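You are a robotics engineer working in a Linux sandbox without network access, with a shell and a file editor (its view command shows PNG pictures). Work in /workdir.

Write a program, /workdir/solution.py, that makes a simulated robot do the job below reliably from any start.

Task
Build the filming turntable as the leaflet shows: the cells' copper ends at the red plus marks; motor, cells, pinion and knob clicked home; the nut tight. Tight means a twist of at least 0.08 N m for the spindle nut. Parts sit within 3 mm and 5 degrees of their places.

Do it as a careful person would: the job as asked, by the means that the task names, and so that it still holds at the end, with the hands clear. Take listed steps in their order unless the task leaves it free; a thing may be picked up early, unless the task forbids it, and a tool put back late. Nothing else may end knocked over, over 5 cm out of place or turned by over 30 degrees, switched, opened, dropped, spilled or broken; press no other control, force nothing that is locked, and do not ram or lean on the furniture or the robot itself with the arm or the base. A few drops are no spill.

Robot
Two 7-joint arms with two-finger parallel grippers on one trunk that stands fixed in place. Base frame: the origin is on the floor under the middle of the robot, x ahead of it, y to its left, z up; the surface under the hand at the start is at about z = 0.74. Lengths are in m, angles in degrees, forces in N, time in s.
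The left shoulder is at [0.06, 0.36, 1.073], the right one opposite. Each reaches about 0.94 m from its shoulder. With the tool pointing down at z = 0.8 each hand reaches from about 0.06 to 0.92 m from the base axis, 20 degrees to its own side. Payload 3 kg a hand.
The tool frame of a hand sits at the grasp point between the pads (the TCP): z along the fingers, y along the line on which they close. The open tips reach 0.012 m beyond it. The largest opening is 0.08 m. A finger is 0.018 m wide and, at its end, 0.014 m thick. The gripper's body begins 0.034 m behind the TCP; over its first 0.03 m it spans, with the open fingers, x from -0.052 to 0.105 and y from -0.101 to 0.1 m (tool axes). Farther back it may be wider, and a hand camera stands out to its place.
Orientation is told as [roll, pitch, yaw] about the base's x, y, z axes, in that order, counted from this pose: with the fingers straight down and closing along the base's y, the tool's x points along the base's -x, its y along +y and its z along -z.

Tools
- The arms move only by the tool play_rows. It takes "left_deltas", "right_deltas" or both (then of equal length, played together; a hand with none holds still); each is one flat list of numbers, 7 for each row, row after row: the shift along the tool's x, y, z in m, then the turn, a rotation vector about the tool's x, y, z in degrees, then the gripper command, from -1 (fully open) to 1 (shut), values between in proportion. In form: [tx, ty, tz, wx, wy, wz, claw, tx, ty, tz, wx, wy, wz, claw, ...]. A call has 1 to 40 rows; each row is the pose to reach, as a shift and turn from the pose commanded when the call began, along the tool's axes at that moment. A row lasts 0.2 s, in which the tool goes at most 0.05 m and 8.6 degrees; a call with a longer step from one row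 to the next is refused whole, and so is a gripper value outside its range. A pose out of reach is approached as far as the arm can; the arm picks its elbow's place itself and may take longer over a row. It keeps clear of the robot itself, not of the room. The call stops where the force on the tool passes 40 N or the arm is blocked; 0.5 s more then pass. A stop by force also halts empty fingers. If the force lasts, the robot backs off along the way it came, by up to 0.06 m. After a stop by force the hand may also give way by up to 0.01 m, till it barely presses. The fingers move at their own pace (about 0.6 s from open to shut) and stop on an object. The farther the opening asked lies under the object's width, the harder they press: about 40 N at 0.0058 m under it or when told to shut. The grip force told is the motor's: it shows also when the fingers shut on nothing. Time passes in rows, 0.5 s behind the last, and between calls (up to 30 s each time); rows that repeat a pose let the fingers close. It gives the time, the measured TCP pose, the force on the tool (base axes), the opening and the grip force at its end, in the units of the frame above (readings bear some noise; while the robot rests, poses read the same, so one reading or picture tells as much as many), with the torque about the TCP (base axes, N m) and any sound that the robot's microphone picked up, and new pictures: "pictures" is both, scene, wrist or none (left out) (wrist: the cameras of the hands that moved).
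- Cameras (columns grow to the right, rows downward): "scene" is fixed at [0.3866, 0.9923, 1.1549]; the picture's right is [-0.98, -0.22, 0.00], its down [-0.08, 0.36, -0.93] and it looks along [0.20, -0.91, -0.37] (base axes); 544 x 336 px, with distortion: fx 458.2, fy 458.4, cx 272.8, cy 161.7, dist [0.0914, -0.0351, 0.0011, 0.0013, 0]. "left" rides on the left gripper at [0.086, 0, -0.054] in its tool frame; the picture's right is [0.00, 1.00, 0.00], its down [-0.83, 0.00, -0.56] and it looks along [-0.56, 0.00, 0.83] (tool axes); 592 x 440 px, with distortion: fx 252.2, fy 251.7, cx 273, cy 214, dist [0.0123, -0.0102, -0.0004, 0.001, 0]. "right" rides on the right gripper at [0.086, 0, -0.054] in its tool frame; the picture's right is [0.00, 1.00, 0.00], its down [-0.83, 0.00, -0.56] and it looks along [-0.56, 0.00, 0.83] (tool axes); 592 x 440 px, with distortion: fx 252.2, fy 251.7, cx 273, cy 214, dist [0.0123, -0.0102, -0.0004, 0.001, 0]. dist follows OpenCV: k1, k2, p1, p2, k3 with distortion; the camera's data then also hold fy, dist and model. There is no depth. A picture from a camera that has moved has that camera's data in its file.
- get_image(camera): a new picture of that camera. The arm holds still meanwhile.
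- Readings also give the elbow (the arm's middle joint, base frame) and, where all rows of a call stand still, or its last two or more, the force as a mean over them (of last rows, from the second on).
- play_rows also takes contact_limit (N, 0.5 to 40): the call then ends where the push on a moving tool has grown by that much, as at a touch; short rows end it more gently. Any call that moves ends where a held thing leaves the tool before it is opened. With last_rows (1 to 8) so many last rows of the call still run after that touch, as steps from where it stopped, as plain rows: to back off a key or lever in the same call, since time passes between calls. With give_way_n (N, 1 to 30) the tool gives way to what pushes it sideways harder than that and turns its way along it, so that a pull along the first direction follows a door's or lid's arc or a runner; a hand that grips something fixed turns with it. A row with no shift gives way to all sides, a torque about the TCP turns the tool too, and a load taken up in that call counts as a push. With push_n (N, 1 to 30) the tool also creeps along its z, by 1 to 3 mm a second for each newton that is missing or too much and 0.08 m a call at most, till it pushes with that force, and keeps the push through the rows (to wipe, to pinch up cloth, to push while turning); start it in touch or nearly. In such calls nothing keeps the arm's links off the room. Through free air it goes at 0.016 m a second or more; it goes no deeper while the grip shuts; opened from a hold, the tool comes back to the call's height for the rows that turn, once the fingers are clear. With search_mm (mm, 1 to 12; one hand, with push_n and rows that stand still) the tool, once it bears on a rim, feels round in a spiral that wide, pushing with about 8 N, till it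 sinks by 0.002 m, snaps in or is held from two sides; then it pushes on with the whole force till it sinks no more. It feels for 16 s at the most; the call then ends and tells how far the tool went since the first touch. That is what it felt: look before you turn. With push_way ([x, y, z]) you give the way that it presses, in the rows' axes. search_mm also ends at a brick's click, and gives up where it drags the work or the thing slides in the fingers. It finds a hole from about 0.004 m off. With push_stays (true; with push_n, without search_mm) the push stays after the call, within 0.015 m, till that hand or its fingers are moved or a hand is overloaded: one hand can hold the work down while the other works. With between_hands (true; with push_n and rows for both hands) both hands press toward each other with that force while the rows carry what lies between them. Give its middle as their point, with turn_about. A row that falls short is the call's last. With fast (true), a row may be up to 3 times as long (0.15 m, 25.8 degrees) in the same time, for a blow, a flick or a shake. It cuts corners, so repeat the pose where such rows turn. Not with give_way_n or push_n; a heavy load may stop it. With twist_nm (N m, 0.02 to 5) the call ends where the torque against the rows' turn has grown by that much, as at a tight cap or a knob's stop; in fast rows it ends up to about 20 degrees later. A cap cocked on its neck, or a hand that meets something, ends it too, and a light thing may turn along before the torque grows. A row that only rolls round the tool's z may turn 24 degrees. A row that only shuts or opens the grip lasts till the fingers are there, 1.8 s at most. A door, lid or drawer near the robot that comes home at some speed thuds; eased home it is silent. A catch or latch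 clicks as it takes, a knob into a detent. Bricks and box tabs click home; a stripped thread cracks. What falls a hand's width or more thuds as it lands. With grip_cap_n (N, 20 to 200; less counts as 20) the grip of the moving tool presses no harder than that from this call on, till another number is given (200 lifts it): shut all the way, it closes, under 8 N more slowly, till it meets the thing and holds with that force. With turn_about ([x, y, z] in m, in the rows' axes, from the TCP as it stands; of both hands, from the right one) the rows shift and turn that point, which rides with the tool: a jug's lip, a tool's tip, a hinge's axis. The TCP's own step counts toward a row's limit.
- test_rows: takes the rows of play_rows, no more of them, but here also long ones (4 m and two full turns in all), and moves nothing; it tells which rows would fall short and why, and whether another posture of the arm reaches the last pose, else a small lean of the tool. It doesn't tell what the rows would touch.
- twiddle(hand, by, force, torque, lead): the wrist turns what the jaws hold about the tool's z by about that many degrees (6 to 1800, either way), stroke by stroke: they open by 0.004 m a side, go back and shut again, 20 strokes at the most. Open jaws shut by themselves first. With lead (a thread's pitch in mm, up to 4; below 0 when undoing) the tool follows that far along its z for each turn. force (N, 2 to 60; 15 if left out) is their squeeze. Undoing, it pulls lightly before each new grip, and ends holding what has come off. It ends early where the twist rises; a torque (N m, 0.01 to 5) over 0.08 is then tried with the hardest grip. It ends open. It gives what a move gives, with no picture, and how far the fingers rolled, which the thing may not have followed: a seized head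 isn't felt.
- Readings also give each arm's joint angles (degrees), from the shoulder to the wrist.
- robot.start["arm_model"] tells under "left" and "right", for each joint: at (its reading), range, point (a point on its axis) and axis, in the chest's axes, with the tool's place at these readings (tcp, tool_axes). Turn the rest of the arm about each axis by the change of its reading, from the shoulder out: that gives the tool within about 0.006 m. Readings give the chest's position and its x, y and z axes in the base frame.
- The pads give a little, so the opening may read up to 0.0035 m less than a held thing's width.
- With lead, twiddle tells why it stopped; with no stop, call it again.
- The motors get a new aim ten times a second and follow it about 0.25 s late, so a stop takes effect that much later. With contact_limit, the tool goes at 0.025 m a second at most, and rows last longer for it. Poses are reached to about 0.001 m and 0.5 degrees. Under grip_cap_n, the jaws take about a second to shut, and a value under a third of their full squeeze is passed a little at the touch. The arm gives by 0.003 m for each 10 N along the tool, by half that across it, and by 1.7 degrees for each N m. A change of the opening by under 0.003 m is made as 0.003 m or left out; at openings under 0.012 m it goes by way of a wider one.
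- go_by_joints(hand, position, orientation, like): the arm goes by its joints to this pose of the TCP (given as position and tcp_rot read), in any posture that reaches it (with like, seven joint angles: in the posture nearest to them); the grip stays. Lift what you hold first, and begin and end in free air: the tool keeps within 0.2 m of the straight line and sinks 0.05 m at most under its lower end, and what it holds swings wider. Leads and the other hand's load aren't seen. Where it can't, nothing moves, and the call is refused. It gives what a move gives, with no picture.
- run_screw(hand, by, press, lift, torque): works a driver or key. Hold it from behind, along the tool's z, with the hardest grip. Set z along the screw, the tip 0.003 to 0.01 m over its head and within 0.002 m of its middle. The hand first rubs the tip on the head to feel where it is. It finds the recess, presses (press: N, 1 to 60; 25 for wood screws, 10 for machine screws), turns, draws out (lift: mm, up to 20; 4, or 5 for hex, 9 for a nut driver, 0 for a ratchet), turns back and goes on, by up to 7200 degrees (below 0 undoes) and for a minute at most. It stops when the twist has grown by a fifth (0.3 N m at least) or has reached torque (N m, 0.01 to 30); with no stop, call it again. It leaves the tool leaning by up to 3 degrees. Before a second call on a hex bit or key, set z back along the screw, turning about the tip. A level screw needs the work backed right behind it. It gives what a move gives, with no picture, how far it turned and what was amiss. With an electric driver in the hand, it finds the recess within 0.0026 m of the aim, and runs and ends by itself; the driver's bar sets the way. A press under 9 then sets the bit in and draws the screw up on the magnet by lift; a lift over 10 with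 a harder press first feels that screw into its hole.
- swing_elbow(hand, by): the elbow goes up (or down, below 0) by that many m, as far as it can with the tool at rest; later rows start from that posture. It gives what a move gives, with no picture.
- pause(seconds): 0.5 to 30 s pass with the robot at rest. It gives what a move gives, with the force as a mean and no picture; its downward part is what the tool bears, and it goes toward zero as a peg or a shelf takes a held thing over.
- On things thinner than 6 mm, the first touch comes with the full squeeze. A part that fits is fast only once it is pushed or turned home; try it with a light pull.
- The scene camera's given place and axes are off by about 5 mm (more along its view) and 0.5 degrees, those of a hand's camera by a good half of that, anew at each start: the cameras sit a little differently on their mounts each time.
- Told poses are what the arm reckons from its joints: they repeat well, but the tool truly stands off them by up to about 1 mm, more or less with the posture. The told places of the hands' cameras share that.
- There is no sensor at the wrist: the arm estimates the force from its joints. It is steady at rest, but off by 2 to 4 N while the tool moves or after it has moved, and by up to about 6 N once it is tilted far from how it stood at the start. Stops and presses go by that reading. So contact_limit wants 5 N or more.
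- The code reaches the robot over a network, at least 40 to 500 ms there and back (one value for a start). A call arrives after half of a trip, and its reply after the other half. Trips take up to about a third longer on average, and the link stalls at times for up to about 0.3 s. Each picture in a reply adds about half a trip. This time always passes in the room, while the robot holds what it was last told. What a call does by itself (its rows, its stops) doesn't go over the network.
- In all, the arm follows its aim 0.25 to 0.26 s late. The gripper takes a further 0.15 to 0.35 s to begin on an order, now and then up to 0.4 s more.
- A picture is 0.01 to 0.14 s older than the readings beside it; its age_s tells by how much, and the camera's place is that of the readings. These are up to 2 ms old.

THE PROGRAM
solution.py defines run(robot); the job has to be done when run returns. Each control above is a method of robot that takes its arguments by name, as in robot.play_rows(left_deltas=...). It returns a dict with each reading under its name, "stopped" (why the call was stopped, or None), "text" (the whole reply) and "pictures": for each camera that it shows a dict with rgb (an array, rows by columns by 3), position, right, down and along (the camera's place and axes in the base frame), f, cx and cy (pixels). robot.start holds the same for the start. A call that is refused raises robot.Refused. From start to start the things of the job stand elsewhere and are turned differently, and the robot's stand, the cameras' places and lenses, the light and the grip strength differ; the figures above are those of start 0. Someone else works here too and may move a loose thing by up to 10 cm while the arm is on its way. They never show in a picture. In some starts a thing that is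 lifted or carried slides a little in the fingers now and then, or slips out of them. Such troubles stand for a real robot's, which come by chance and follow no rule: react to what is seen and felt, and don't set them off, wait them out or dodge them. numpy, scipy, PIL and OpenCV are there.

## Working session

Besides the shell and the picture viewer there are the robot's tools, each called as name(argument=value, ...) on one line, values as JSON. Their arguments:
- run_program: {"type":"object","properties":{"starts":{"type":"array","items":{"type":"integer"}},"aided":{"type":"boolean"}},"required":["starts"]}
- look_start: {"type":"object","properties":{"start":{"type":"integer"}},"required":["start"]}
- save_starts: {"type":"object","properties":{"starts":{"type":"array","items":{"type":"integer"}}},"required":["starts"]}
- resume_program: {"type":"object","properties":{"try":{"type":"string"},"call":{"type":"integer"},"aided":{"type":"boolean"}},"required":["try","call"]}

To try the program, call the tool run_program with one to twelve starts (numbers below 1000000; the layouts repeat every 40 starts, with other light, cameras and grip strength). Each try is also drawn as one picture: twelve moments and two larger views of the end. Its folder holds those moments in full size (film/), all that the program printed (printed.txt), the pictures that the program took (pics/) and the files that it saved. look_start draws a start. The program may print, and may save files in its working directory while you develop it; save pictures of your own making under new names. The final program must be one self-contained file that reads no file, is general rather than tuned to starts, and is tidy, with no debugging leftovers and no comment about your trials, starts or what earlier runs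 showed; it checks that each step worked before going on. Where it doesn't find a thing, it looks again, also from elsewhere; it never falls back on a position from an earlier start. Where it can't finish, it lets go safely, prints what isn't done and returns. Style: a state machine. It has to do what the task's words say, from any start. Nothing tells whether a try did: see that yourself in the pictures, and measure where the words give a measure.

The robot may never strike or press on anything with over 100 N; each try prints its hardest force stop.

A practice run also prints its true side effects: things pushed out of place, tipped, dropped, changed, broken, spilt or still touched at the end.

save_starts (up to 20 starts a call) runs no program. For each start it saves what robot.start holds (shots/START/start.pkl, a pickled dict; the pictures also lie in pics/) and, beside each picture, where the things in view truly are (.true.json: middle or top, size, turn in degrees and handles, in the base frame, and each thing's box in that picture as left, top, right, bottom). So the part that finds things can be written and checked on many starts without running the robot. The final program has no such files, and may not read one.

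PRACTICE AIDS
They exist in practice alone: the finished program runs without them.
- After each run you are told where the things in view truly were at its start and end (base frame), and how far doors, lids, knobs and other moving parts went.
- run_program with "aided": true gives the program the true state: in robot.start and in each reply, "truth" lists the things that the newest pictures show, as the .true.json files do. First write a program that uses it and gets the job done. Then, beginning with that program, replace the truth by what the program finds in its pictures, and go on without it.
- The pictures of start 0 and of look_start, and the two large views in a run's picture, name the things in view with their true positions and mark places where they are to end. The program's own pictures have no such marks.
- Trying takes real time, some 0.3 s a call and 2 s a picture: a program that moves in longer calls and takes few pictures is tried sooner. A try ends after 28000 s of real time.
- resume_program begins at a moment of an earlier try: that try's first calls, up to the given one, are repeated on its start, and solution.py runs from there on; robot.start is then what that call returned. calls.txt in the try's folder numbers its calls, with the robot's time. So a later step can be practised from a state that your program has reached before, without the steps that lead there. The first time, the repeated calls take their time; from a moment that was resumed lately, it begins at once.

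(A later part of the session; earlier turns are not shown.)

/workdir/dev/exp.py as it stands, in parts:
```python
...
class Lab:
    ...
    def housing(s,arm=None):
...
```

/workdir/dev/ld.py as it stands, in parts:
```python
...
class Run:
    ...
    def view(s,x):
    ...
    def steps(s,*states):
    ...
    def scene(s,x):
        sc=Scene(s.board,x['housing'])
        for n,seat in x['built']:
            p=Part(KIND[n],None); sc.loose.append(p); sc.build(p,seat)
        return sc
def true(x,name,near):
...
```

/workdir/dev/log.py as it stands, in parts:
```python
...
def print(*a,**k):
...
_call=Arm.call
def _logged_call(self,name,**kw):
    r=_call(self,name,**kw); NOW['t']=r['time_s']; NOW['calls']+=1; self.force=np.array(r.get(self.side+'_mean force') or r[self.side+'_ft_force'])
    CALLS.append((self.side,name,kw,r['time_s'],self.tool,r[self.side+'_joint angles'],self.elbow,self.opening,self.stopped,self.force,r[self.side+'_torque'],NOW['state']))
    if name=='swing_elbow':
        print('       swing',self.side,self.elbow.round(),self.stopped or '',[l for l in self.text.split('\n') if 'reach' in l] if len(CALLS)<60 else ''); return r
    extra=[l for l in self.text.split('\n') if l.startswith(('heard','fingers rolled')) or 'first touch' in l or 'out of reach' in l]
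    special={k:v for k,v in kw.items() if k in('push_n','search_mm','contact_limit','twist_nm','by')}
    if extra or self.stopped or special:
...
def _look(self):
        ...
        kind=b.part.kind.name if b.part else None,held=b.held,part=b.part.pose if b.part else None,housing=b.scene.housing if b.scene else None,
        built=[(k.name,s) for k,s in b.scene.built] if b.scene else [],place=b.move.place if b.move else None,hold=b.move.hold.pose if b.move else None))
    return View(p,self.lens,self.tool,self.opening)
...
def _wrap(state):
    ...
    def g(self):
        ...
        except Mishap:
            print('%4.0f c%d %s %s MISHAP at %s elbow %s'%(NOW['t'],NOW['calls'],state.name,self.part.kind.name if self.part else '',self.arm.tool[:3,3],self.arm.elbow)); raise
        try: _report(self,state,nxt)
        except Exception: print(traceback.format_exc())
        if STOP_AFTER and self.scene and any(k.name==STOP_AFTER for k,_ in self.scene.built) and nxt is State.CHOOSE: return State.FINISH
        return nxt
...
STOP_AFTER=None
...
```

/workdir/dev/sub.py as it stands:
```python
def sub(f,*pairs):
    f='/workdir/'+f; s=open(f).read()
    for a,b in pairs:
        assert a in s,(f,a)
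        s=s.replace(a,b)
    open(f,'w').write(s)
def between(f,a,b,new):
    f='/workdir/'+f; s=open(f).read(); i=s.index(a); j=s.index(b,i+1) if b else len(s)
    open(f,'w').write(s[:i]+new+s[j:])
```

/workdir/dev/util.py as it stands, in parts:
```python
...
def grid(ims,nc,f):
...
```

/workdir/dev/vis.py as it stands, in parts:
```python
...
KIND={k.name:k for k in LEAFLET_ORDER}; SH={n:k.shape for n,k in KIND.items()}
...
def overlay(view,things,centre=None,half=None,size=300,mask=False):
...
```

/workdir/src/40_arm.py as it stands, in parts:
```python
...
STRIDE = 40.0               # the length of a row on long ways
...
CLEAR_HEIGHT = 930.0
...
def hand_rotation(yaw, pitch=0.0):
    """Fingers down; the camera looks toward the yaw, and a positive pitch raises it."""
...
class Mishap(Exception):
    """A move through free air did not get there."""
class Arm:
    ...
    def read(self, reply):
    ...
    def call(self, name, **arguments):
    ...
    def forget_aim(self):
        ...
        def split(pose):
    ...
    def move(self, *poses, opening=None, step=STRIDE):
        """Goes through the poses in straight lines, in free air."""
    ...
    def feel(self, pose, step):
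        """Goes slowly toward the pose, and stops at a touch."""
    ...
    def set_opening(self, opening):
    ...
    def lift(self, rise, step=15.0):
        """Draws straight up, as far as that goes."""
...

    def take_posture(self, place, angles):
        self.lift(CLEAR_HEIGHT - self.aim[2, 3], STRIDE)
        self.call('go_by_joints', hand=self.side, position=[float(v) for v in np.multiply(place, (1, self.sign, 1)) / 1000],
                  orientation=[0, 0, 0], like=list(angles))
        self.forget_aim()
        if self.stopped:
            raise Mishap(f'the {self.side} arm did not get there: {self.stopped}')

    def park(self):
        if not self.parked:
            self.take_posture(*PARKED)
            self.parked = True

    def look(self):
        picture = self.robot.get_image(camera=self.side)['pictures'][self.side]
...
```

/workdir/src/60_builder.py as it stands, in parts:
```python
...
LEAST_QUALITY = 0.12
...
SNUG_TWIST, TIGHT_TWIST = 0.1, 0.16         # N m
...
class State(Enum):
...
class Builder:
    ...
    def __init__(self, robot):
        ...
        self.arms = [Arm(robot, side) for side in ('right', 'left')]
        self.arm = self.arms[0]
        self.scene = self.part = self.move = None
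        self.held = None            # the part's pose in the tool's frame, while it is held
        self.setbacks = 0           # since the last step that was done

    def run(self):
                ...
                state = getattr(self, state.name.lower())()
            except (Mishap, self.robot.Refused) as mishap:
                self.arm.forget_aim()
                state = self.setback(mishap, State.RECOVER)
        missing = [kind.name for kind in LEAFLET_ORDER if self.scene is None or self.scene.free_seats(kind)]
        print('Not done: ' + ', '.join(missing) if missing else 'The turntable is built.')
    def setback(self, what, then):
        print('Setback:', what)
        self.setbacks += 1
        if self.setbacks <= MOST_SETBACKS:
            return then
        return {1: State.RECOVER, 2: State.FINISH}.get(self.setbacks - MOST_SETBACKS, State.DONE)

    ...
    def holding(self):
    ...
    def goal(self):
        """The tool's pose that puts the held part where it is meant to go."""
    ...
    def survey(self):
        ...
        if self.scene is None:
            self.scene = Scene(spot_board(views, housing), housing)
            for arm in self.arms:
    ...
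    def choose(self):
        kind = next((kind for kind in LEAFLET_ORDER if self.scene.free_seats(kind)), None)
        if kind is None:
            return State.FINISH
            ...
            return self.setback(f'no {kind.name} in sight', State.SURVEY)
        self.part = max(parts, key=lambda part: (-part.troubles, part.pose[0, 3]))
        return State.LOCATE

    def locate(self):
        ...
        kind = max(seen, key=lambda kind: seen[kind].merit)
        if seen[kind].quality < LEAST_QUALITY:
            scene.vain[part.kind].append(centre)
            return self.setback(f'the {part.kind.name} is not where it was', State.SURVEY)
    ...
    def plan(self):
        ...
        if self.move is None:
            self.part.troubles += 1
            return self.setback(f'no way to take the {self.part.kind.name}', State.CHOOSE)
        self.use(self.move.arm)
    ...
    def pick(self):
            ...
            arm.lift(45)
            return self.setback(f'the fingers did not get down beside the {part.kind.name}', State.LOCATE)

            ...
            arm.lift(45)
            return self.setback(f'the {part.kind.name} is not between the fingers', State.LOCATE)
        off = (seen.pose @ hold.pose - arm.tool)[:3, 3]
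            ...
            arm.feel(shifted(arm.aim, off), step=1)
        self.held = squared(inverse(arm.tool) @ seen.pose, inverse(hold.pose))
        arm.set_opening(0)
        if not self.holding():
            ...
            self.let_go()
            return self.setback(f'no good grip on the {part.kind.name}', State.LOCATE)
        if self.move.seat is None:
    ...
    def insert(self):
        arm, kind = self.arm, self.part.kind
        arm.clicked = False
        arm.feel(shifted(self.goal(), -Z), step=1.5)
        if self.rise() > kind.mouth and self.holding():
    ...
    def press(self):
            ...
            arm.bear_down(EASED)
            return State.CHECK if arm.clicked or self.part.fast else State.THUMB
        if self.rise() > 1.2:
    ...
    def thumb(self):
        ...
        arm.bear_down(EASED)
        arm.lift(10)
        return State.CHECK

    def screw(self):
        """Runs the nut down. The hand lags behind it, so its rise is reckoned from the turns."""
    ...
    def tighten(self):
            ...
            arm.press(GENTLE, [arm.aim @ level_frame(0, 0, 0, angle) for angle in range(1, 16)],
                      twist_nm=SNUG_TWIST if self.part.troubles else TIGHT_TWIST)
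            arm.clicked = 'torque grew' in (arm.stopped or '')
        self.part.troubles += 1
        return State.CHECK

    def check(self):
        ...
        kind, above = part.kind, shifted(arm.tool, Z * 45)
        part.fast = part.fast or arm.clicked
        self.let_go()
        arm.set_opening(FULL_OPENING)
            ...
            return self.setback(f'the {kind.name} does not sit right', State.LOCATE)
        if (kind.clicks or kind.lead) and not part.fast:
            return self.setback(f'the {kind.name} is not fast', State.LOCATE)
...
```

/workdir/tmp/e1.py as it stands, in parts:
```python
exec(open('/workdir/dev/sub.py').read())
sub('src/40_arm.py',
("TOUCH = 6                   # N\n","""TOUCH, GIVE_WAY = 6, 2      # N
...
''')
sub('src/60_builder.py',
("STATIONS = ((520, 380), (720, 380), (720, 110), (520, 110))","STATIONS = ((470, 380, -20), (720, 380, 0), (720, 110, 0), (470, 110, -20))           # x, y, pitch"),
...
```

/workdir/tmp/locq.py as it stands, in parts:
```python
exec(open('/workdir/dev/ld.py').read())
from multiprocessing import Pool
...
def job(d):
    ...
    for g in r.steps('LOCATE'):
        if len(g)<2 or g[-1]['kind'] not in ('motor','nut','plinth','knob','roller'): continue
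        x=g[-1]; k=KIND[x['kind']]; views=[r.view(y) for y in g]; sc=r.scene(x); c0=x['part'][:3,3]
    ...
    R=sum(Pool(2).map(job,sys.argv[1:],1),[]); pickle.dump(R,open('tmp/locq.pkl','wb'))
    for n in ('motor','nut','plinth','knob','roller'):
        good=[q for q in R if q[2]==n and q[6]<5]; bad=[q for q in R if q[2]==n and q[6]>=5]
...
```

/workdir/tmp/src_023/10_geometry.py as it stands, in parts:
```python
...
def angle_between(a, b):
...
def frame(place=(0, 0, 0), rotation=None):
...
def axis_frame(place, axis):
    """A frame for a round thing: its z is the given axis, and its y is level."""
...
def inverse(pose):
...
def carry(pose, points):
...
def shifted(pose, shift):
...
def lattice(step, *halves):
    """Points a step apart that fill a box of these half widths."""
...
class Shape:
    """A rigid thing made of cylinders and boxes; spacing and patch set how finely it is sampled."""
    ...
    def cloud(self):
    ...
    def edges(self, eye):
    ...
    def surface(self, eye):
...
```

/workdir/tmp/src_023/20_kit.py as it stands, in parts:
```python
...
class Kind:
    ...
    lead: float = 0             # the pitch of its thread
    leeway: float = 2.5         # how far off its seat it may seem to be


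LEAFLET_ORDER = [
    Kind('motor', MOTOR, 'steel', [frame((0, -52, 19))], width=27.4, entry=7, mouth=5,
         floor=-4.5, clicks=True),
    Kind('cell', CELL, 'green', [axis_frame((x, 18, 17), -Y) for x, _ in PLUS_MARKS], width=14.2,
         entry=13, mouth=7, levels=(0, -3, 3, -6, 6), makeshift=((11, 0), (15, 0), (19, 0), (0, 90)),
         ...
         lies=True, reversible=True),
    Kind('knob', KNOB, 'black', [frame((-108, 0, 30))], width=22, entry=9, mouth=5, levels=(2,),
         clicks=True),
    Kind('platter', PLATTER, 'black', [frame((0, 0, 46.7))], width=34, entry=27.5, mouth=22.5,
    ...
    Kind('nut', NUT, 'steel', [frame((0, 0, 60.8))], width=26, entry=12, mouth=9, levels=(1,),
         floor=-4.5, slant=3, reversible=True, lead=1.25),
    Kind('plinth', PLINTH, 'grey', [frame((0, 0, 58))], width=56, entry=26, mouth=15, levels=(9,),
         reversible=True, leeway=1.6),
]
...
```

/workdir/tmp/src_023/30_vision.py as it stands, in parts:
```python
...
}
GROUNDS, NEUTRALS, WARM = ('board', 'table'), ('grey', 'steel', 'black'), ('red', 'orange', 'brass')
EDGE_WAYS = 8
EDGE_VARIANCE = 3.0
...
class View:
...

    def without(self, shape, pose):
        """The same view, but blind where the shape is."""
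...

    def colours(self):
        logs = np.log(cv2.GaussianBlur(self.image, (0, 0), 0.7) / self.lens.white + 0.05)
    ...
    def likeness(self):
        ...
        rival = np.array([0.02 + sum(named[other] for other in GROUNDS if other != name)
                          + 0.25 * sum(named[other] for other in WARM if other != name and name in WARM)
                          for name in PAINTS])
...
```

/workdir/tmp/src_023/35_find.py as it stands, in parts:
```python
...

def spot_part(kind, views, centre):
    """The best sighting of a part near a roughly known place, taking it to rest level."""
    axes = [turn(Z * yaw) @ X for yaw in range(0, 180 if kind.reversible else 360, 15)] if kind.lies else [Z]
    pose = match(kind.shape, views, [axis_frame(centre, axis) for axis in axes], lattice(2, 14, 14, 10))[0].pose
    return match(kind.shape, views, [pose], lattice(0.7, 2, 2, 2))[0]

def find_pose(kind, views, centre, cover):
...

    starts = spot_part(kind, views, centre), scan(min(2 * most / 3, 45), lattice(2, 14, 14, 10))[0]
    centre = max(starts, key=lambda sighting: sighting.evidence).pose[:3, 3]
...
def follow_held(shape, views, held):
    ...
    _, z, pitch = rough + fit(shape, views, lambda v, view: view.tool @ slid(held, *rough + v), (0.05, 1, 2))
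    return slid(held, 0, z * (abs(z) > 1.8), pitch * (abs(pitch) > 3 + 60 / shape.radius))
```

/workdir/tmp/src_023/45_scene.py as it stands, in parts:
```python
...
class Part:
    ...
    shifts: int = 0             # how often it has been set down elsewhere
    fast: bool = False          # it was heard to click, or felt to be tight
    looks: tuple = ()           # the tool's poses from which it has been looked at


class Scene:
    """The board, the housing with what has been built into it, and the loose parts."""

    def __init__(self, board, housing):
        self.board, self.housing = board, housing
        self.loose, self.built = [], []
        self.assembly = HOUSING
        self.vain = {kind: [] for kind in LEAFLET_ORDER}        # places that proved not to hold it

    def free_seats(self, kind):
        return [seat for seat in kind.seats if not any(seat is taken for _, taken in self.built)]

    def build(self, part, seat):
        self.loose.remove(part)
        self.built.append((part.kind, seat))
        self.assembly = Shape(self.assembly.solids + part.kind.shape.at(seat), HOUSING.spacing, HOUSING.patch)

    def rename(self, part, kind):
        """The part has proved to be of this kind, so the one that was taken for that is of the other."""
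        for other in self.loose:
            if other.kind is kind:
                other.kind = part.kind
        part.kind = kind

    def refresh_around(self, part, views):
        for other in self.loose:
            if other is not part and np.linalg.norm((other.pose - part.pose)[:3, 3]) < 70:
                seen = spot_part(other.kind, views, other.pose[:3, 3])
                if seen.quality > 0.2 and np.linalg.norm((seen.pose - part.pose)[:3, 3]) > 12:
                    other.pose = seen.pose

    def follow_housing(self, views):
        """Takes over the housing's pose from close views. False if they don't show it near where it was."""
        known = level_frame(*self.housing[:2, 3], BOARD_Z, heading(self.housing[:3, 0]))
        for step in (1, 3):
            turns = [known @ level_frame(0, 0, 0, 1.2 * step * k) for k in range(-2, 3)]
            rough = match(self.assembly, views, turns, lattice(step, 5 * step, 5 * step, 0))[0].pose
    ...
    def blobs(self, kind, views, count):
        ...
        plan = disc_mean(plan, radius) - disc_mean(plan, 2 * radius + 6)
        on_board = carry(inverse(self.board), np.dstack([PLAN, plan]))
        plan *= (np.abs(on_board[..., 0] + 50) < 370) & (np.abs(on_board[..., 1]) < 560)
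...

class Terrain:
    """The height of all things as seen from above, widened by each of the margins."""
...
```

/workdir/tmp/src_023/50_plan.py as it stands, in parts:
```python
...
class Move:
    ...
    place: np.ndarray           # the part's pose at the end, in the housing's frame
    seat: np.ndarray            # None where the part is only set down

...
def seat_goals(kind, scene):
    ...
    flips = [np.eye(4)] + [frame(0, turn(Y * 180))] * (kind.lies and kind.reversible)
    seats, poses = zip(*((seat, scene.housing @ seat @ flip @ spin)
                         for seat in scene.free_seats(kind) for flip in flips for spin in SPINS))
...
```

```bash
cd /workdir && cat > tmp/e2.py <<'E'
exec(open('/workdir/dev/sub.py').read())
sub('src/20_kit.py',
("    leeway: float = 2.5         # how far off its seat it may seem to be\n",
 "    leeway: float = 2.5         # how far off its seat it may seem to be\n    sure: float = 0.17          # the quality of a close sighting that can be trusted\n"),
("floor=-4.5, clicks=True),\n    Kind('cell'","floor=-4.5, clicks=True, sure=0.28),\n    Kind('cell'"),
("levels=(2,),\n         clicks=True),","levels=(2,),\n         clicks=True, sure=0.22),"),
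("reversible=True, lead=1.25),","reversible=True, lead=1.25, sure=0.39),"),
("reversible=True, leeway=1.6),","reversible=True, leeway=1.6, sure=0.53),"),
)
between('src/45_scene.py',"    fast: bool = False ","    def rename(",'''    looks: tuple = ()           # the tool's poses from which it has been looked at


@dataclass(eq=False)
class Seat:
    kind: Kind
    pose: np.ndarray            # in the housing's frame
    taken: bool = False
    fast: bool = False          # its part was heard to click, or felt to be tight
    forced: int = 0             # how often its part has been given the last push or turn


class Scene:
    """The board, the housing with what has been built into it, and the loose parts."""

    def __init__(self, board, housing, shoulders):
        self.board, self.housing, self.assembly, self.loose = board, housing, HOUSING, []
        self.seats = [Seat(kind, pose) for kind in LEAFLET_ORDER for pose in kind.seats]
        self.vain = {kind: [] for kind in LEAFLET_ORDER}        # places that proved not to hold it
        on_board = carry(inverse(board), np.dstack([PLAN, PLAN[..., 0] * 0]))
        self.bench = ((np.min([np.linalg.norm(PLAN - shoulder[:2], axis=2) for shoulder in shoulders], axis=0) < 830)
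                      & (on_board[..., 0] < 270) & (np.abs(on_board[..., 1]) < BENCH_HALF - 60))

    def free_seats(self, kind):
        return [seat for seat in self.seats if seat.kind is kind and not seat.taken]

    def next_kind(self):
        return next((seat.kind for seat in self.seats if not seat.taken), None)

    def build(self, part, seat):
        self.loose.remove(part)
        seat.taken = True
        self.assembly = Shape(self.assembly.solids + seat.kind.shape.at(seat.pose), HOUSING.spacing, HOUSING.patch)

    def doubt(self, kind, places):
        """How often each place has proved not to hold the kind."""
        return sum((np.linalg.norm(places[..., :2] - vain[:2], axis=-1) < 15 for vain in self.vain[kind]), 0)

''')
between('src/45_scene.py',"        on_board = carry(inverse(self.board), np.dstack([PLAN, plan]))","class Terrain:",'''        plan *= self.bench * 0.5 ** self.doubt(kind, PLAN)
        least = max(0.06, 0.3 * plan.max())
        return [np.array([x, y, BOARD_Z + 6]) for x, y in peaks(plan, count, kind.shape.radius + radius, least)]

    def sight(self, kind, views, place):
        """The sighting of a part at a blob. In the housing it may lie higher up along the line of sight."""
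        views = best_views(views, place, 2)
        rises = (0, 20, 40) if np.linalg.norm((place - self.housing[:3, 3])[:2]) < 130 else (0,)
        sight = views[0].eye - place
        return max((spot_part(kind, views, place + sight * rise / sight[2]) for rise in rises),
                   key=lambda sighting: sighting.evidence)

    def search_housing(self, kind, views):
        """The likeliest pose of a grey or black part in or on the housing, where it makes no blob."""
        terrain, spots = self.terrain(), carry(self.housing, lattice(3, 126, 90, 0))
        spots[:, 2] = terrain.widened[(*terrain.cells(spots).T, 1)] + np.ptp(kind.shape.cloud[:, 2]) / 2
        spots = np.vstack([spots, carry(self.housing @ kind.seats[0], lattice(1.5, 3, 3, 9))])
        spots = spots[self.doubt(kind, spots) < np.full(len(spots), 2)]
        middle = self.housing[:3, 3] + Z * 25
        poses = [axis_frame(middle, axis) for axis in directions(45, 90 if kind.reversible else 180)]
        return match(kind.shape, best_views(views, middle, 2, 80), poses, spots - middle)[0].pose

    def take_stock(self, views):
        """Finds the loose parts anew: one kind after another, and the look-alikes together."""
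        self.loose = []
        plain = sorted(set(LEAFLET_ORDER) - set(LOOK_ALIKES), key=lambda kind: -kind.shape.radius)
        for group in [[kind] for kind in plain] + [LOOK_ALIKES]:
            wanted = [kind for kind in group for _ in self.free_seats(kind)]
            kind = self.next_kind() if self.next_kind() in group else group[0]
            places = self.blobs(kind, views, len(wanted)) if wanted else []
            seen = [{kind: self.sight(kind, views, place) for kind in set(wanted)} for place in places]
            kinds = max(itertools.permutations(wanted, len(seen)),
                        key=lambda kinds: sum(sightings[kind].quality for sightings, kind in zip(seen, kinds)))
            self.loose += [Part(kind, sightings[kind].pose) for sightings, kind in zip(seen, kinds)]

        kind = self.next_kind()
        others = [part for part in self.loose if part.kind is not kind]
        doubt = min((self.doubt(kind, part.pose[:3, 3]) for part in self.loose if part.kind is kind), default=9)
        if kind.paint in NEUTRALS and doubt:
            inside = Part(kind, self.search_housing(kind, views))
            if self.doubt(kind, inside.pose[:3, 3]) < doubt:
                self.loose = others + [inside]


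''')
sub('src/50_plan.py',
("scene.housing @ seat @ flip @ spin","scene.housing @ seat.pose @ flip @ spin"),
("    seat: np.ndarray            # None","    seat: Seat                  # None"),
)
sub('src/60_builder.py',
("""        missing = [kind.name for kind in LEAFLET_ORDER if self.scene is None or self.scene.free_seats(kind)]""",
 """        missing = [kind.name for kind in LEAFLET_ORDER if self.scene is None or self.scene.free_seats(kind)]"""),
("""        self.setbacks += 1
""","""        self.setbacks += 1
        if self.part is not None:
            self.part.troubles += 1
"""),
("Scene(spot_board(views, housing), housing)","Scene(spot_board(views, housing), housing, [arm.shoulder for arm in self.arms])"),
("        kind = next((kind for kind in LEAFLET_ORDER if self.scene.free_seats(kind)), None)\n","        kind = self.scene.next_kind()\n"),
("""        self.part = max(parts, key=lambda part: (-part.troubles, part.pose[0, 3]))
        return State.LOCATE
""","""        self.part = min(parts, key=lambda part: (part.troubles + 3 * self.scene.doubt(kind, part.pose[:3, 3]),
                                                 -part.pose[0, 3]))
        if self.part.troubles < 4:
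            return State.LOCATE
        self.scene.vain[kind].append(self.part.pose[:3, 3])
        return State.SURVEY
"""),
("        if seen[kind].quality < LEAST_QUALITY:\n","        if seen[kind].quality < max(LEAST_QUALITY, kind.sure * 0.8 ** scene.doubt(kind, centre)):\n"),
("""            self.part.troubles += 1
            return self.setback(f'no way""","""            return self.setback(f'no way"""),
("beside the {part.kind.name}', State.LOCATE)","beside the {part.kind.name}', State.CHOOSE)"),
("between the fingers', State.LOCATE)","between the fingers', State.CHOOSE)"),
("grip on the {part.kind.name}', State.LOCATE)","grip on the {part.kind.name}', State.CHOOSE)"),
("""        arm.clicked = False
        arm.feel(shifted(self.goal(), -Z)""","""        arm.feel(shifted(self.goal(), -Z)"""),
("""        self.held = squared(inverse(arm.tool) @ seen.pose, inverse(hold.pose))
""","""        self.held, arm.clicked = squared(inverse(arm.tool) @ seen.pose, inverse(hold.pose)), False
"""),
("""        self.part.troubles += 1
        return self.setback(f'the {kind.name} did not go in', State.ALIGN if self.part.troubles % 3 else State.RECOVER)""",
"""        return self.setback(f'the {kind.name} did not go in', State.RECOVER if self.part.troubles % 3 == 2 else State.ALIGN)"""),
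("arm.clicked or self.part.fast else","arm.clicked or self.move.seat.fast else"),
("""        arm.lift(10)
""","""        arm.lift(10)
        self.move.seat.forced += 1
        self.move.seat.fast = self.move.seat.forced > 1
"""),
("twist_nm=SNUG_TWIST if self.part.troubles else TIGHT_TWIST)","twist_nm=SNUG_TWIST if seat.forced else TIGHT_TWIST)"),
("""            arm.clicked = 'torque grew' in (arm.stopped or '')
        self.part.troubles += 1
""","""            seat.fast = 'torque grew' in (arm.stopped or '')
            seat.forced += 1
"""),
("""        arm = self.arm
        arm.set_opening(0)
        if self.holding():""","""        arm, seat = self.arm, self.move.seat
        arm.set_opening(0)
        if self.holding():"""),
("        part.fast = part.fast or arm.clicked\n","        seat.fast |= kind.clicks and arm.clicked\n"),
("and not part.fast:","and not seat.fast:"),
)
sub('src/35_find.py',
("""    pose = match(kind.shape, views, [axis_frame(centre, axis) for axis in axes], lattice(2, 14, 14, 10))[0].pose
""","""    pose = match(kind.shape, views, [axis_frame(centre, axis) for axis in axes], surroundings(centre))[0].pose
"""),
("scan(min(2 * most / 3, 45), lattice(2, 14, 14, 10))[0]","scan(min(2 * most / 3, 45), surroundings(centre))[0]"),
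("""def spot_part(kind, views, centre):""",'''def surroundings(centre):
    """The shifts from a roughly known place at which a part is looked for."""
    return lattice(2, 14, 14, 10) + Z * max(TABLE_Z + 13 - centre[2], 0)


def spot_part(kind, views, centre):'''))
sub('dev/log.py',
("built=[(k.name,s) for k,s in b.scene.built]","built=[(s.kind.name,s.pose) for s in b.scene.seats if s.taken]"),
("any(k.name==STOP_AFTER for k,_ in self.scene.built)","any(s.kind.name==STOP_AFTER and s.taken for s in self.scene.seats)"))
sub('dev/ld.py',
("sc=Scene(s.board,x['housing'])","sc=Scene(s.board,x['housing'],[np.array([60,360,1073.]),np.array([60,-360,1073.])])"),
("sc.build(p,seat)","sc.build(p,next(q for q in sc.seats if q.kind.name==n and np.allclose(q.pose,seat)))"))
E
python3 tmp/e2.py && cat > tmp/inside.py <<'E'
exec(open('/workdir/dev/ld.py').read())
for d in sys.argv[1:]:
    r=Run(d); done={}
    for g in r.steps('SURVEY'):
        x=g[-1]
        if x['housing'] is None or len(g)!=8: continue
        H=x['housing']; names=[n for n,_ in x['built']]
        views=None
        for n in ('motor','knob','nut','plinth','platter'):
            T=[true(y,n,0) for y in g]; T=[t for t in T if t[0] is not None]
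            if not T or np.linalg.norm((T[0][0]-H[:3,3])[:2])>130 or done.get(n,0)>1: continue
            if n in('motor','knob') and 'platter' in names or n=='motor' and 'pinion' in names or n=='nut' and 'plinth' in names or n=='platter' and 'nut' in names: continue
            views=views or [r.view(y) for y in g]
            sc=r.scene(dict(x,built=[b for b in x['built'] if b[0]!=n])); t0=time.time(); P=sc.search_housing(KIND[n],views); done[n]=done.get(n,0)+1
            print(r.name,int(x['t']),n,'err',P[:3,3]-T[0][0],'tilt %.0f'%angle_between(P[:3,2],Z),'%.1fs'%(time.time()-t0))
E
python3 tmp/inside.py runs/021_* runs/023_*
```

```text
Traceback (most recent call last):
  File "/workdir/tmp/inside.py", line 14, in <module>
    sc=r.scene(dict(x,built=[b for b in x['built'] if b[0]!=n])); t0=time.time(); P=sc.search_housing(KIND[n],views); done[n]=done.get(n,0)+1
  File "<string>", line 15, in scene
StopIteration
```

```bash
cd /workdir && python3 - <<'E'
exec(open('/workdir/dev/sub.py').read())
sub('dev/ld.py',("next(q for q in sc.seats if q.kind.name==n and np.allclose(q.pose,seat))","min((q for q in sc.seats if q.kind.name==n),key=lambda q:np.linalg.norm(q.pose-seat))"))
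E
python3 tmp/inside.py runs/021_* runs/023_*
```

```text
021_start0 965 nut err [-2.38 -0.16  2.2 ] tilt 0 0.8s
023_start40 819 knob err [ 1.16 -0.49  0.18] tilt 0 0.8s
023_start40 952 platter err [ 0.2  -1.21  0.43] tilt 0 3.1s
023_start65 142 motor err [84.05 47.78 -1.18] tilt 45 1.5s
023_start65 168 motor err [80.9  50.75 -1.53] tilt 45 1.1s
023_start71 1000 knob err [ 1.58  2.21 -4.33] tilt 0 0.7s
023_start71 1436 nut err [-0.07  1.49 -2.98] tilt 0 0.6s
023_start71 1436 platter err [-0.07  1.49 -0.58] tilt 0 1.8s
023_start71 1480 nut err [ 0.09  0.5  -1.23] tilt 0 0.6s
023_start71 1480 platter err [ 0.18  0.66 -1.82] tilt 0 1.7s
```

```bash
cd /workdir && cat > tmp/v1.py <<'E'
exec(open('/workdir/dev/ld.py').read())
r=Run('runs/023_start65'); g=[g for g in r.steps('SURVEY')][1]; x=g[-1]; H=x['housing']; views=[r.view(y) for y in g]
V=best_views(views,H[:3,3]+Z*25,2,80); sc=r.scene(x); P=sc.search_housing(KIND['motor'],views)
grid([overlay(v,[(MOTOR,P)],H[:3,3]+Z*20,130,480) for v in V],2,'tmp/a.png')
S=H@KIND['motor'].seats[0]
for p in (P,match(MOTOR,V,[S],lattice(1,3,3,3))[0].pose): s=rate(MOTOR,V,p); print(s.evidence,s.quality)
E
python3 tmp/v1.py
```

```text
305.03174 0.4041185096004171
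28.257494 0.03085528236403102
```

View /workdir/tmp/a.png

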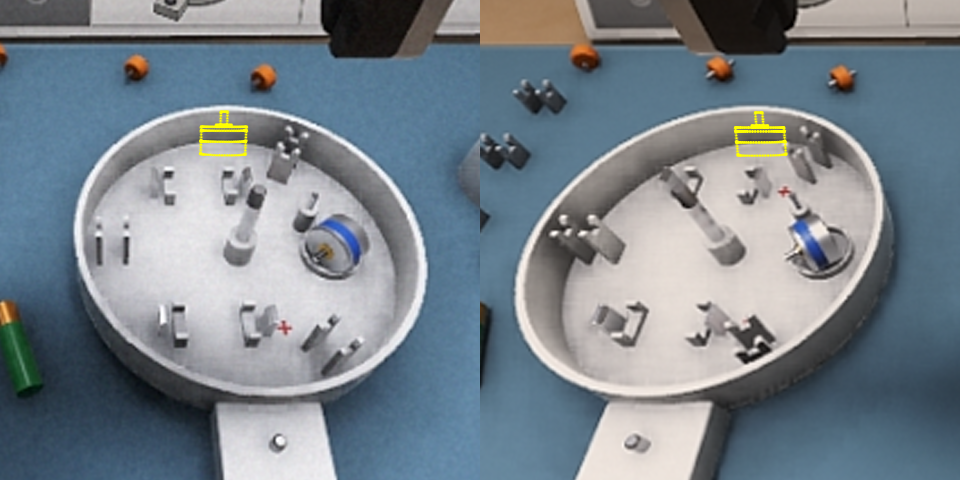

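```bash
cd /workdir && python3 - <<'E'
exec(open('/workdir/dev/sub.py').read())
sub('src/30_vision.py',
("""GROUNDS, NEUTRALS, WARM = ('board', 'table'), ('grey', 'steel', 'black'), ('red', 'orange', 'brass')
""","""GROUNDS, NEUTRALS = ('board', 'table'), ('grey', 'steel', 'black')
MISTAKEN_FOR = {'red': ('orange', 'brass'), 'orange': ('red', 'brass'), 'brass': ('red', 'orange'),
                'navy': ('steel', 'black')}
"""),
("0.25 * sum(named[other] for other in WARM if other != name and name in WARM)","0.25 * sum(named[other] for other in MISTAKEN_FOR.get(name, ()))"))
E
python3 tmp/v1.py; sed -i "s/not in ('motor','nut','plinth','knob','roller')/not in ('motor',)/; s/for n in ('motor','nut','plinth','knob','roller')/for n in ('motor',)/" tmp/locq.py;  OMP_NUM_THREADS=1 python3 tmp/locq.py runs/021_* runs/023_*; python3 tmp/inside.py runs/023_start65; python3 dev/parts.py motor
```

```text
271.61646 0.35984857715990565
13.767355 0.015033025407936811
motor good q [0.35 0.37 0.38 0.39] edge [0.27 0.27 0.3  0.33 0.36]
    bad 023_start78 128 False q 0.40 e 0.36 err 372 6 spindle nut [ 704. -267.  751.]
    bad 023_start65 406 False q 0.34 e 0.28 err 335 6 spindle nut [ 694. -330.  749.]
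    bad 023_start65 367 False q 0.35 e 0.27 err 328 7 spindle nut [ 694. -323.  749.]
    bad 023_start65 385 False q 0.35 e 0.27 err 334 6 spindle nut [ 692. -329.  748.]
    bad 023_start78 141 True q 0.23 e 0.23 err 761 275 turntable leaflet [1057.  265.  739.]
    bad 023_start49 84 True q 0.03 e 0.17 err 74 6 brass pinion [ 671. -205.  753.]
023_start65 142 motor err [84.05 47.78 -1.18] tilt 45 1.0s
023_start65 168 motor err [80.9  50.75 -1.53] tilt 45 1.0s
_start0 motor       ev    428 q 0.48 [-0.46  0.54  0.33] tilt 0.0 head 0 true 0 158.0 1.4s
_start7 motor       ev    430 q 0.51 [-0.17  0.89 -0.34] tilt 23.3 head -174 true 25 -65.0 1.3s
start12 motor       ev    415 q 0.49 [ 0.65  0.53 -0.43] tilt 0.0 head 0 true 0 115.0 1.6s
start14 motor       ev    426 q 0.49 [ 0.81 -0.02 -0.26] tilt 21.1 head -178 true 20 79.0 1.5s
start31 motor       ev    448 q 0.50 [ 0.08  0.76 -0.06] tilt 0.0 head 0 true 0 37.0 1.7s
start39 motor       ev    376 q 0.43 [-0.16  0.29  0.02] tilt 0.0 head 0 true 0 -43.0 1.5s
```

```bash
cd /workdir && python3 - <<'E'
exec(open('/workdir/dev/sub.py').read())
between('src/30_vision.py',"    def without(self, shape, pose):","    def colours(self):",'''    def masked(self, free):
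        view = copy.copy(self)
        view.renew()
        view.clear = self.clear * free
        return view

    def without(self, shape, pose):
        """The same view, but blind where the shape is."""
        return self.masked(self.beside(shape, pose))

    def without_edges(self, shape, pose):
        """The same view, but blind along the shape's edges."""
        free = np.ones(self.size[::-1], np.uint8)
        free[self.index(self.pixels(carry(pose, shape.edges(carry(inverse(pose), self.eye))[0])))] = 0
        return self.masked(cv2.erode(free, np.ones((3, 3))))

''')
sub('src/45_scene.py',
("        return match(kind.shape, best_views(views, middle, 2, 80), poses, spots - middle)[0].pose\n",
"""        views = [view.without_edges(self.assembly, self.housing) for view in best_views(views, middle, 2, 80)]
        return match(kind.shape, views, poses, spots - middle)[0].pose
"""))
E
python3 tmp/v1.py; python3 tmp/inside.py runs/021_start0 runs/023_start{40,65,71}
```

```text
203.79347 0.28238209498431255
13.767355 0.015033025407936811
021_start0 965 nut err [-2.38 -0.16  2.2 ] tilt 0 0.6s
023_start40 819 knob err [-0.35 -0.5   1.68] tilt 0 0.8s
023_start40 952 platter err [ 0.2  -1.21  0.43] tilt 0 2.0s
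023_start65 142 motor err [81.05 50.78 -1.18] tilt 45 1.0s
023_start65 168 motor err [80.9  50.75 -1.53] tilt 45 1.1s
023_start71 1000 knob err [ 1.58  2.21 -4.33] tilt 0 0.7s
023_start71 1436 nut err [-0.07  1.49 -2.98] tilt 0 0.5s
023_start71 1436 platter err [-0.07  1.49 -0.58] tilt 0 1.7s
023_start71 1480 nut err [ 0.09  0.5  -1.23] tilt 0 0.6s
023_start71 1480 platter err [ 0.17  0.64 -0.32] tilt 0 2.0s
```

```bash
cd /workdir && cat > tmp/v1.py <<'E'
exec(open('/workdir/dev/ld.py').read())
r=Run('runs/023_start65'); g=[g for g in r.steps('SURVEY')][1]; x=g[-1]; H=x['housing']; views=[r.view(y) for y in g]
V=best_views(views,H[:3,3]+Z*25,2,80); sc=r.scene(x); c=true(g[-2],'motor',0); print(c)
s=find_pose(KIND['motor'],V,H[:3,3]+[0,-52,25],sc.cover(H[:3,3])); print(s.evidence,s.quality,s.pose[:3,3]-H[:3,3],angle_between(s.pose[:3,2],Z))
ims=[]
for v in V:
    ims.append(overlay(v,[(MOTOR,s.pose)],H[:3,3]+Z*20,130,320))
    for p in ('navy','blue'):
        w=copy.copy(v); w.image=np.repeat((v.paint(p)[...,None]+1)*127,3,2); ims.append(overlay(w,[],H[:3,3]+Z*20,130,320))
    col=v.colours(); m=(col[...,1]>0.5)&(v.beside(MOTOR,s.pose)==0); print(np.percentile(col[m],[10,50,90],axis=0))
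grid(ims,3,'tmp/a.png')
E
python3 tmp/v1.py
```

```text
(array([622.,  -3., 768.]), {'name': 'gear motor', 'centre': [0.622, -0.003, 0.768], 'size': [0.027, 0.027, 0.026], 'yaw': 37.0, 'tilt': 90, 'foot_top_z': [0.753, 0.783]})
157.70065 0.20024284681365617 [ -5.1  -47.77  20.77] 84.62160692631457
[[-0.73  0.55 -0.83]
 [-0.48  0.68 -0.72]
 [-0.31  0.78 -0.54]]
[[-0.44  0.52 -1.15]
 [-0.34  0.64 -0.66]
 [-0.22  0.78 -0.38]]
```

View /workdir/tmp/a.png

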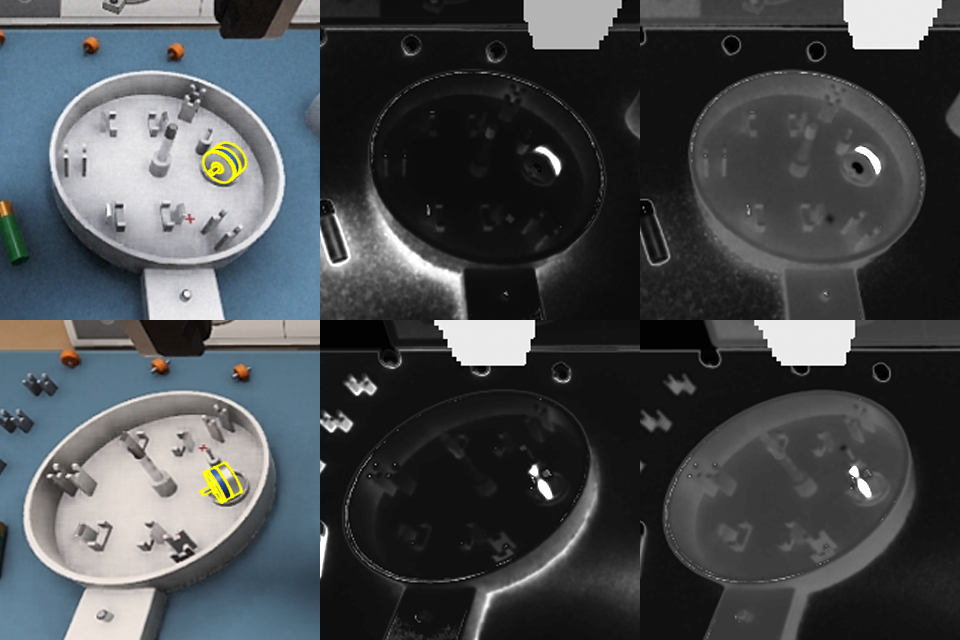

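```bash
cd /workdir && python3 - <<'E'
exec(open('/workdir/dev/sub.py').read())
between('src/30_vision.py',"    def masked(self, free):","    def colours(self):",'''    def without(self, shape, pose):
        """The same view, but blind where the shape is."""
        view = copy.copy(self)
        view.renew()
        view.clear = self.clear * self.beside(shape, pose)
        return view

''')
between('src/45_scene.py',"        spots = spots[self.doubt(kind, spots)","    def take_stock(",'''        middle, found = self.housing[:3, 3] + Z * 25, []
        views = best_views(views, middle, 2, 80)
        for axis in directions(30, 90 if kind.reversible else 180):
            scores = sum(view.agreement(kind.shape, axis_frame(middle, axis), spots - middle)[0] for view in views)
            scores = (scores - np.median(scores)) * 0.7 ** self.doubt(kind, spots)
            found.append((scores.max(), axis_frame(spots[scores.argmax()], axis)))
        return max(found, key=lambda pair: pair[0])[1]

''')
E
python3 tmp/inside.py runs/021_start0 runs/023_start{40,65,71}
```

```text
021_start0 965 nut err [-2.38 -0.16  2.2 ] tilt 0 0.9s
023_start40 819 knob err [ 1.16 -0.49  0.18] tilt 0 1.2s
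023_start40 952 platter err [ 0.2  -1.21  0.43] tilt 0 3.6s
023_start65 142 motor err [84.05 47.78 -1.18] tilt 120 1.8s
023_start65 168 motor err [ 62.65 101.66  -1.47] tilt 60 2.5s
023_start71 1000 knob err [ 1.58  2.21 -4.33] tilt 0 1.9s
023_start71 1436 nut err [-0.07  1.49 -2.98] tilt 0 1.1s
023_start71 1436 platter err [-0.07  1.49 -0.58] tilt 0 4.3s
023_start71 1480 nut err [ 0.09  0.5  -1.23] tilt 0 0.9s
023_start71 1480 platter err [ 0.18  0.66 -1.82] tilt 0 4.1s
```

```bash
cd /workdir && sed -i 's/terrain.widened\[(\*terrain.cells(spots).T, 1)\]/terrain.widened[(*terrain.cells(spots).T, 3)]/' src/45_scene.py && python3 tmp/inside.py runs/023_start65; cat > tmp/v2.py <<'E'
exec(open('/workdir/dev/ld.py').read())
r=Run('runs/023_start65'); g=[g for g in r.steps('SURVEY')][1]; x=g[-1]; H=x['housing']; views=[r.view(y) for y in g]
V=best_views(views,H[:3,3]+Z*25,2,80); sc=r.scene(x)
s=find_pose(KIND['motor'],V,H[:3,3]+[0,-52,25],sc.cover(H[:3,3])); P=sc.search_housing(KIND['motor'],views)
for pose in (s.pose,P):
  for v in V:
    eye=carry(inverse(pose),v.eye); spots,areas,paints=MOTOR.surface(eye); px=v.index(v.pixels(carry(pose,spots)))
    print({list(PAINTS)[p]:(int(areas[paints==p].sum()),round(float(np.average(v.layers[EDGE_WAYS+p][px][paints==p],weights=areas[paints==p])))) for p in set(paints)},v.agreement(MOTOR,pose,np.zeros((1,3))))
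E
python3 tmp/v2.py
```

```text
023_start65 142 motor err [81.05 50.78 -1.17] tilt 60 2.1s
023_start65 168 motor err [77.91 47.73 -1.5 ] tilt 60 1.8s
{'brass': (33, -56), 'steel': (540, 74), 'navy': (123, 38)} (array([129.58], dtype=float32), np.float64(446.6595607633618))
{'brass': (15, -31), 'steel': (351, 85), 'navy': (173, 14)} (array([24.77], dtype=float32), np.float64(349.1887930872971))
{'steel': (404, 91), 'navy': (167, -85)} (array([77.85], dtype=float32), np.float64(328.69654945511024))
{'steel': (399, 90), 'navy': (168, -87)} (array([51.95], dtype=float32), np.float64(329.2310728279216))
```

```bash
cd /workdir && cat > tmp/slides2.py <<'E'
exec(open('/workdir/dev/ld.py').read())
np.set_printoptions(precision=1,suppress=True,linewidth=220)
n=0
for d in sys.argv[1:]:
    r=Run(d)
    for i,x in enumerate(r.v):
        if x['state']=='ALIGN' and r.v[i-1]['state']=='PICK':
            p=r.v[i-1]; k=x['kind']; c0,t0=true(p,k,p['tool'][:3,3]); out=[]; n+=1
            g=[y for y in r.v[i:i+2] if y['step']==x['step']]
            for y in g:
                c,t=true(y,k,y['tool'][:3,3])
                if t and t0: out.append((carry(inverse(y['tool']),c)-x['held'][:3,3],t['tilt']))
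            V=[r.view(y) for y in g]; H=follow_held(SH[k],V,x['held']); e=(H-x['held'])[:3,3]; pit=angle_between(H[:3,2],x['held'][:3,2])
            ev=lambda h:np.sum([np.array(v.agreement(SH[k],v.tool@h,np.zeros((1,3))),object) for v in V],axis=0)
            a,b=ev(x['held']),ev(H)
            if out and (abs(np.mean([o[0][2] for o in out]))>1.6 or abs(e[2])>0 or pit>0.1): print(r.name[4:],int(x['t']),k,'true',*[o[0] for o in out],t0['tilt'],[o[1] for o in out],'lean %.0f/%.0f'%(angle_between(p['tool'][:3,2],-Z),angle_between(x['tool'][:3,2],-Z)),'est z %.1f pitch %.0f q %.2f -> %.2f'%(e[2],pit,a[0][0]/a[1],b[0][0]/b[1]))
print(n)
E
python3 tmp/slides2.py runs/021_* runs/023_*
```

```text
start0 942 plinth true [ 19.1 -77.3  51.2] 0 [0] lean 15/15 est z -9.0 pitch 20 q -0.25 -> -0.12
start32 96 motor true [-0.1 -0.7 -1. ] [-0.6 -0.2 -0.7] 0 [0, 0] lean 0/0 est z -1.9 pitch 0 q 0.17 -> 0.28
start40 478 roller true [-0.9 -0.  -1.1] [-0.8 -0.1 -1.1] 23 [21, 24] lean 0/0 est z -2.2 pitch 13 q 0.04 -> 0.10
start40 851 platter true [0.8 0.4 1.1] [-0.1  0.1  0.6] 0 [1, 1] lean 0/1 est z 2.0 pitch 0 q 0.23 -> 0.28
start47 345 cell true [ 0.2 -0.1  1.3] [ 0.4 -0.   2. ] 27 [28, 27] lean 15/15 est z 0.0 pitch 0 q 0.12 -> 0.12
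start47 385 cell true [1.6 0.1 2.1] [1.5 0.1 2.4] 9 [10, 10] lean 15/15 est z 3.2 pitch 0 q 0.00 -> 0.19
start49 663 roller true [0.2 0.3 0.6] [0.2 0.3 0.4] 0 [5, 4] lean 0/0 est z 0.0 pitch 12 q 0.04 -> 0.06
start49 817 knob true [0.3 0.  2.8] [ 0.6 -0.6  2.6] 0 [0, 0] lean 0/0 est z 2.5 pitch 0 q 0.06 -> 0.33
start71 323 cell true [ 1.1  0.4 -1.8] [ 0.5 -0.1 -2.1] 6 [3, 3] lean 15/15 est z -1.8 pitch 0 q -0.02 -> 0.22
start71 714 roller true [-0.7  0.1 -0.5] [-1.1  0.  -1. ] 0 [1, 12] lean 0/0 est z -1.9 pitch 12 q -0.06 -> 0.01
131
```

```bash
cd /workdir && python3 - <<'E'
exec(open('/workdir/dev/sub.py').read())
sub('src/35_find.py',
("    return slid(held, 0, z * (abs(z) > 1.8), pitch * (abs(pitch) > 3 + 60 / shape.radius))\n",
"""    moved = slid(held, 0, z, pitch * (abs(pitch) > 3 + 60 / shape.radius))
    before, after = (np.mean([rate(shape, [view], view.tool @ pose).quality for view in views]) for pose in (held, moved))
    return moved if after > max(before + 0.09, 0.12) else held
"""))
sub('src/45_scene.py',("        if kind.paint in NEUTRALS and doubt:","        if kind and kind.paint in NEUTRALS and doubt:"))
between('src/40_arm.py',"    def take_posture(self","    def park(self)",'''    def take_posture(self, place, angles):
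        """Goes by the joints, which also puts the elbow right; failing that, in a straight line."""
        self.lift(CLEAR_HEIGHT - self.aim[2, 3], STRIDE)
        place = np.multiply(place, (1, self.sign, 1))
        try:
            self.call('go_by_joints', hand=self.side, position=(place / 1000).tolist(), orientation=[0, 0, 0],
                      like=list(angles))
            self.forget_aim()
        except self.robot.Refused:
            self.move(frame(place, hand_rotation(0)))
        if self.stopped:
            raise Mishap(f'the {self.side} arm did not get there: {self.stopped}')

''')
sub('src/60_builder.py',("            except (Mishap, self.robot.Refused) as mishap:\n","            except Exception as mishap:         # whatever has gone wrong, the hand is freed first\n"))
sub('dev/log.py',("self.arm.tool[:3,3],self.arm.elbow)); raise\n","self.arm.tool[:3,3],self.arm.elbow)); raise\n        except Exception:\n            print(traceback.format_exc()); raise\n"),
("    if name=='swing_elbow':\n        print('       swing',self.side,self.elbow.round(),self.stopped or '',[l for l in self.text.split('\\n') if 'reach' in l] if len(CALLS)<60 else ''); return r\n","    if name=='swing_elbow' and not self.stopped: return r\n"),
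("    r=_call(self,name,**kw); NOW","    try: r=_call(self,name,**kw)\n    except self.robot.Refused as e: print('       REFUSED',name,e); raise\n    NOW"))
E
dev/build.sh dev/log.py && python3 -m pyflakes solution.py 2>/dev/null | head
```

```text
(no output)
```

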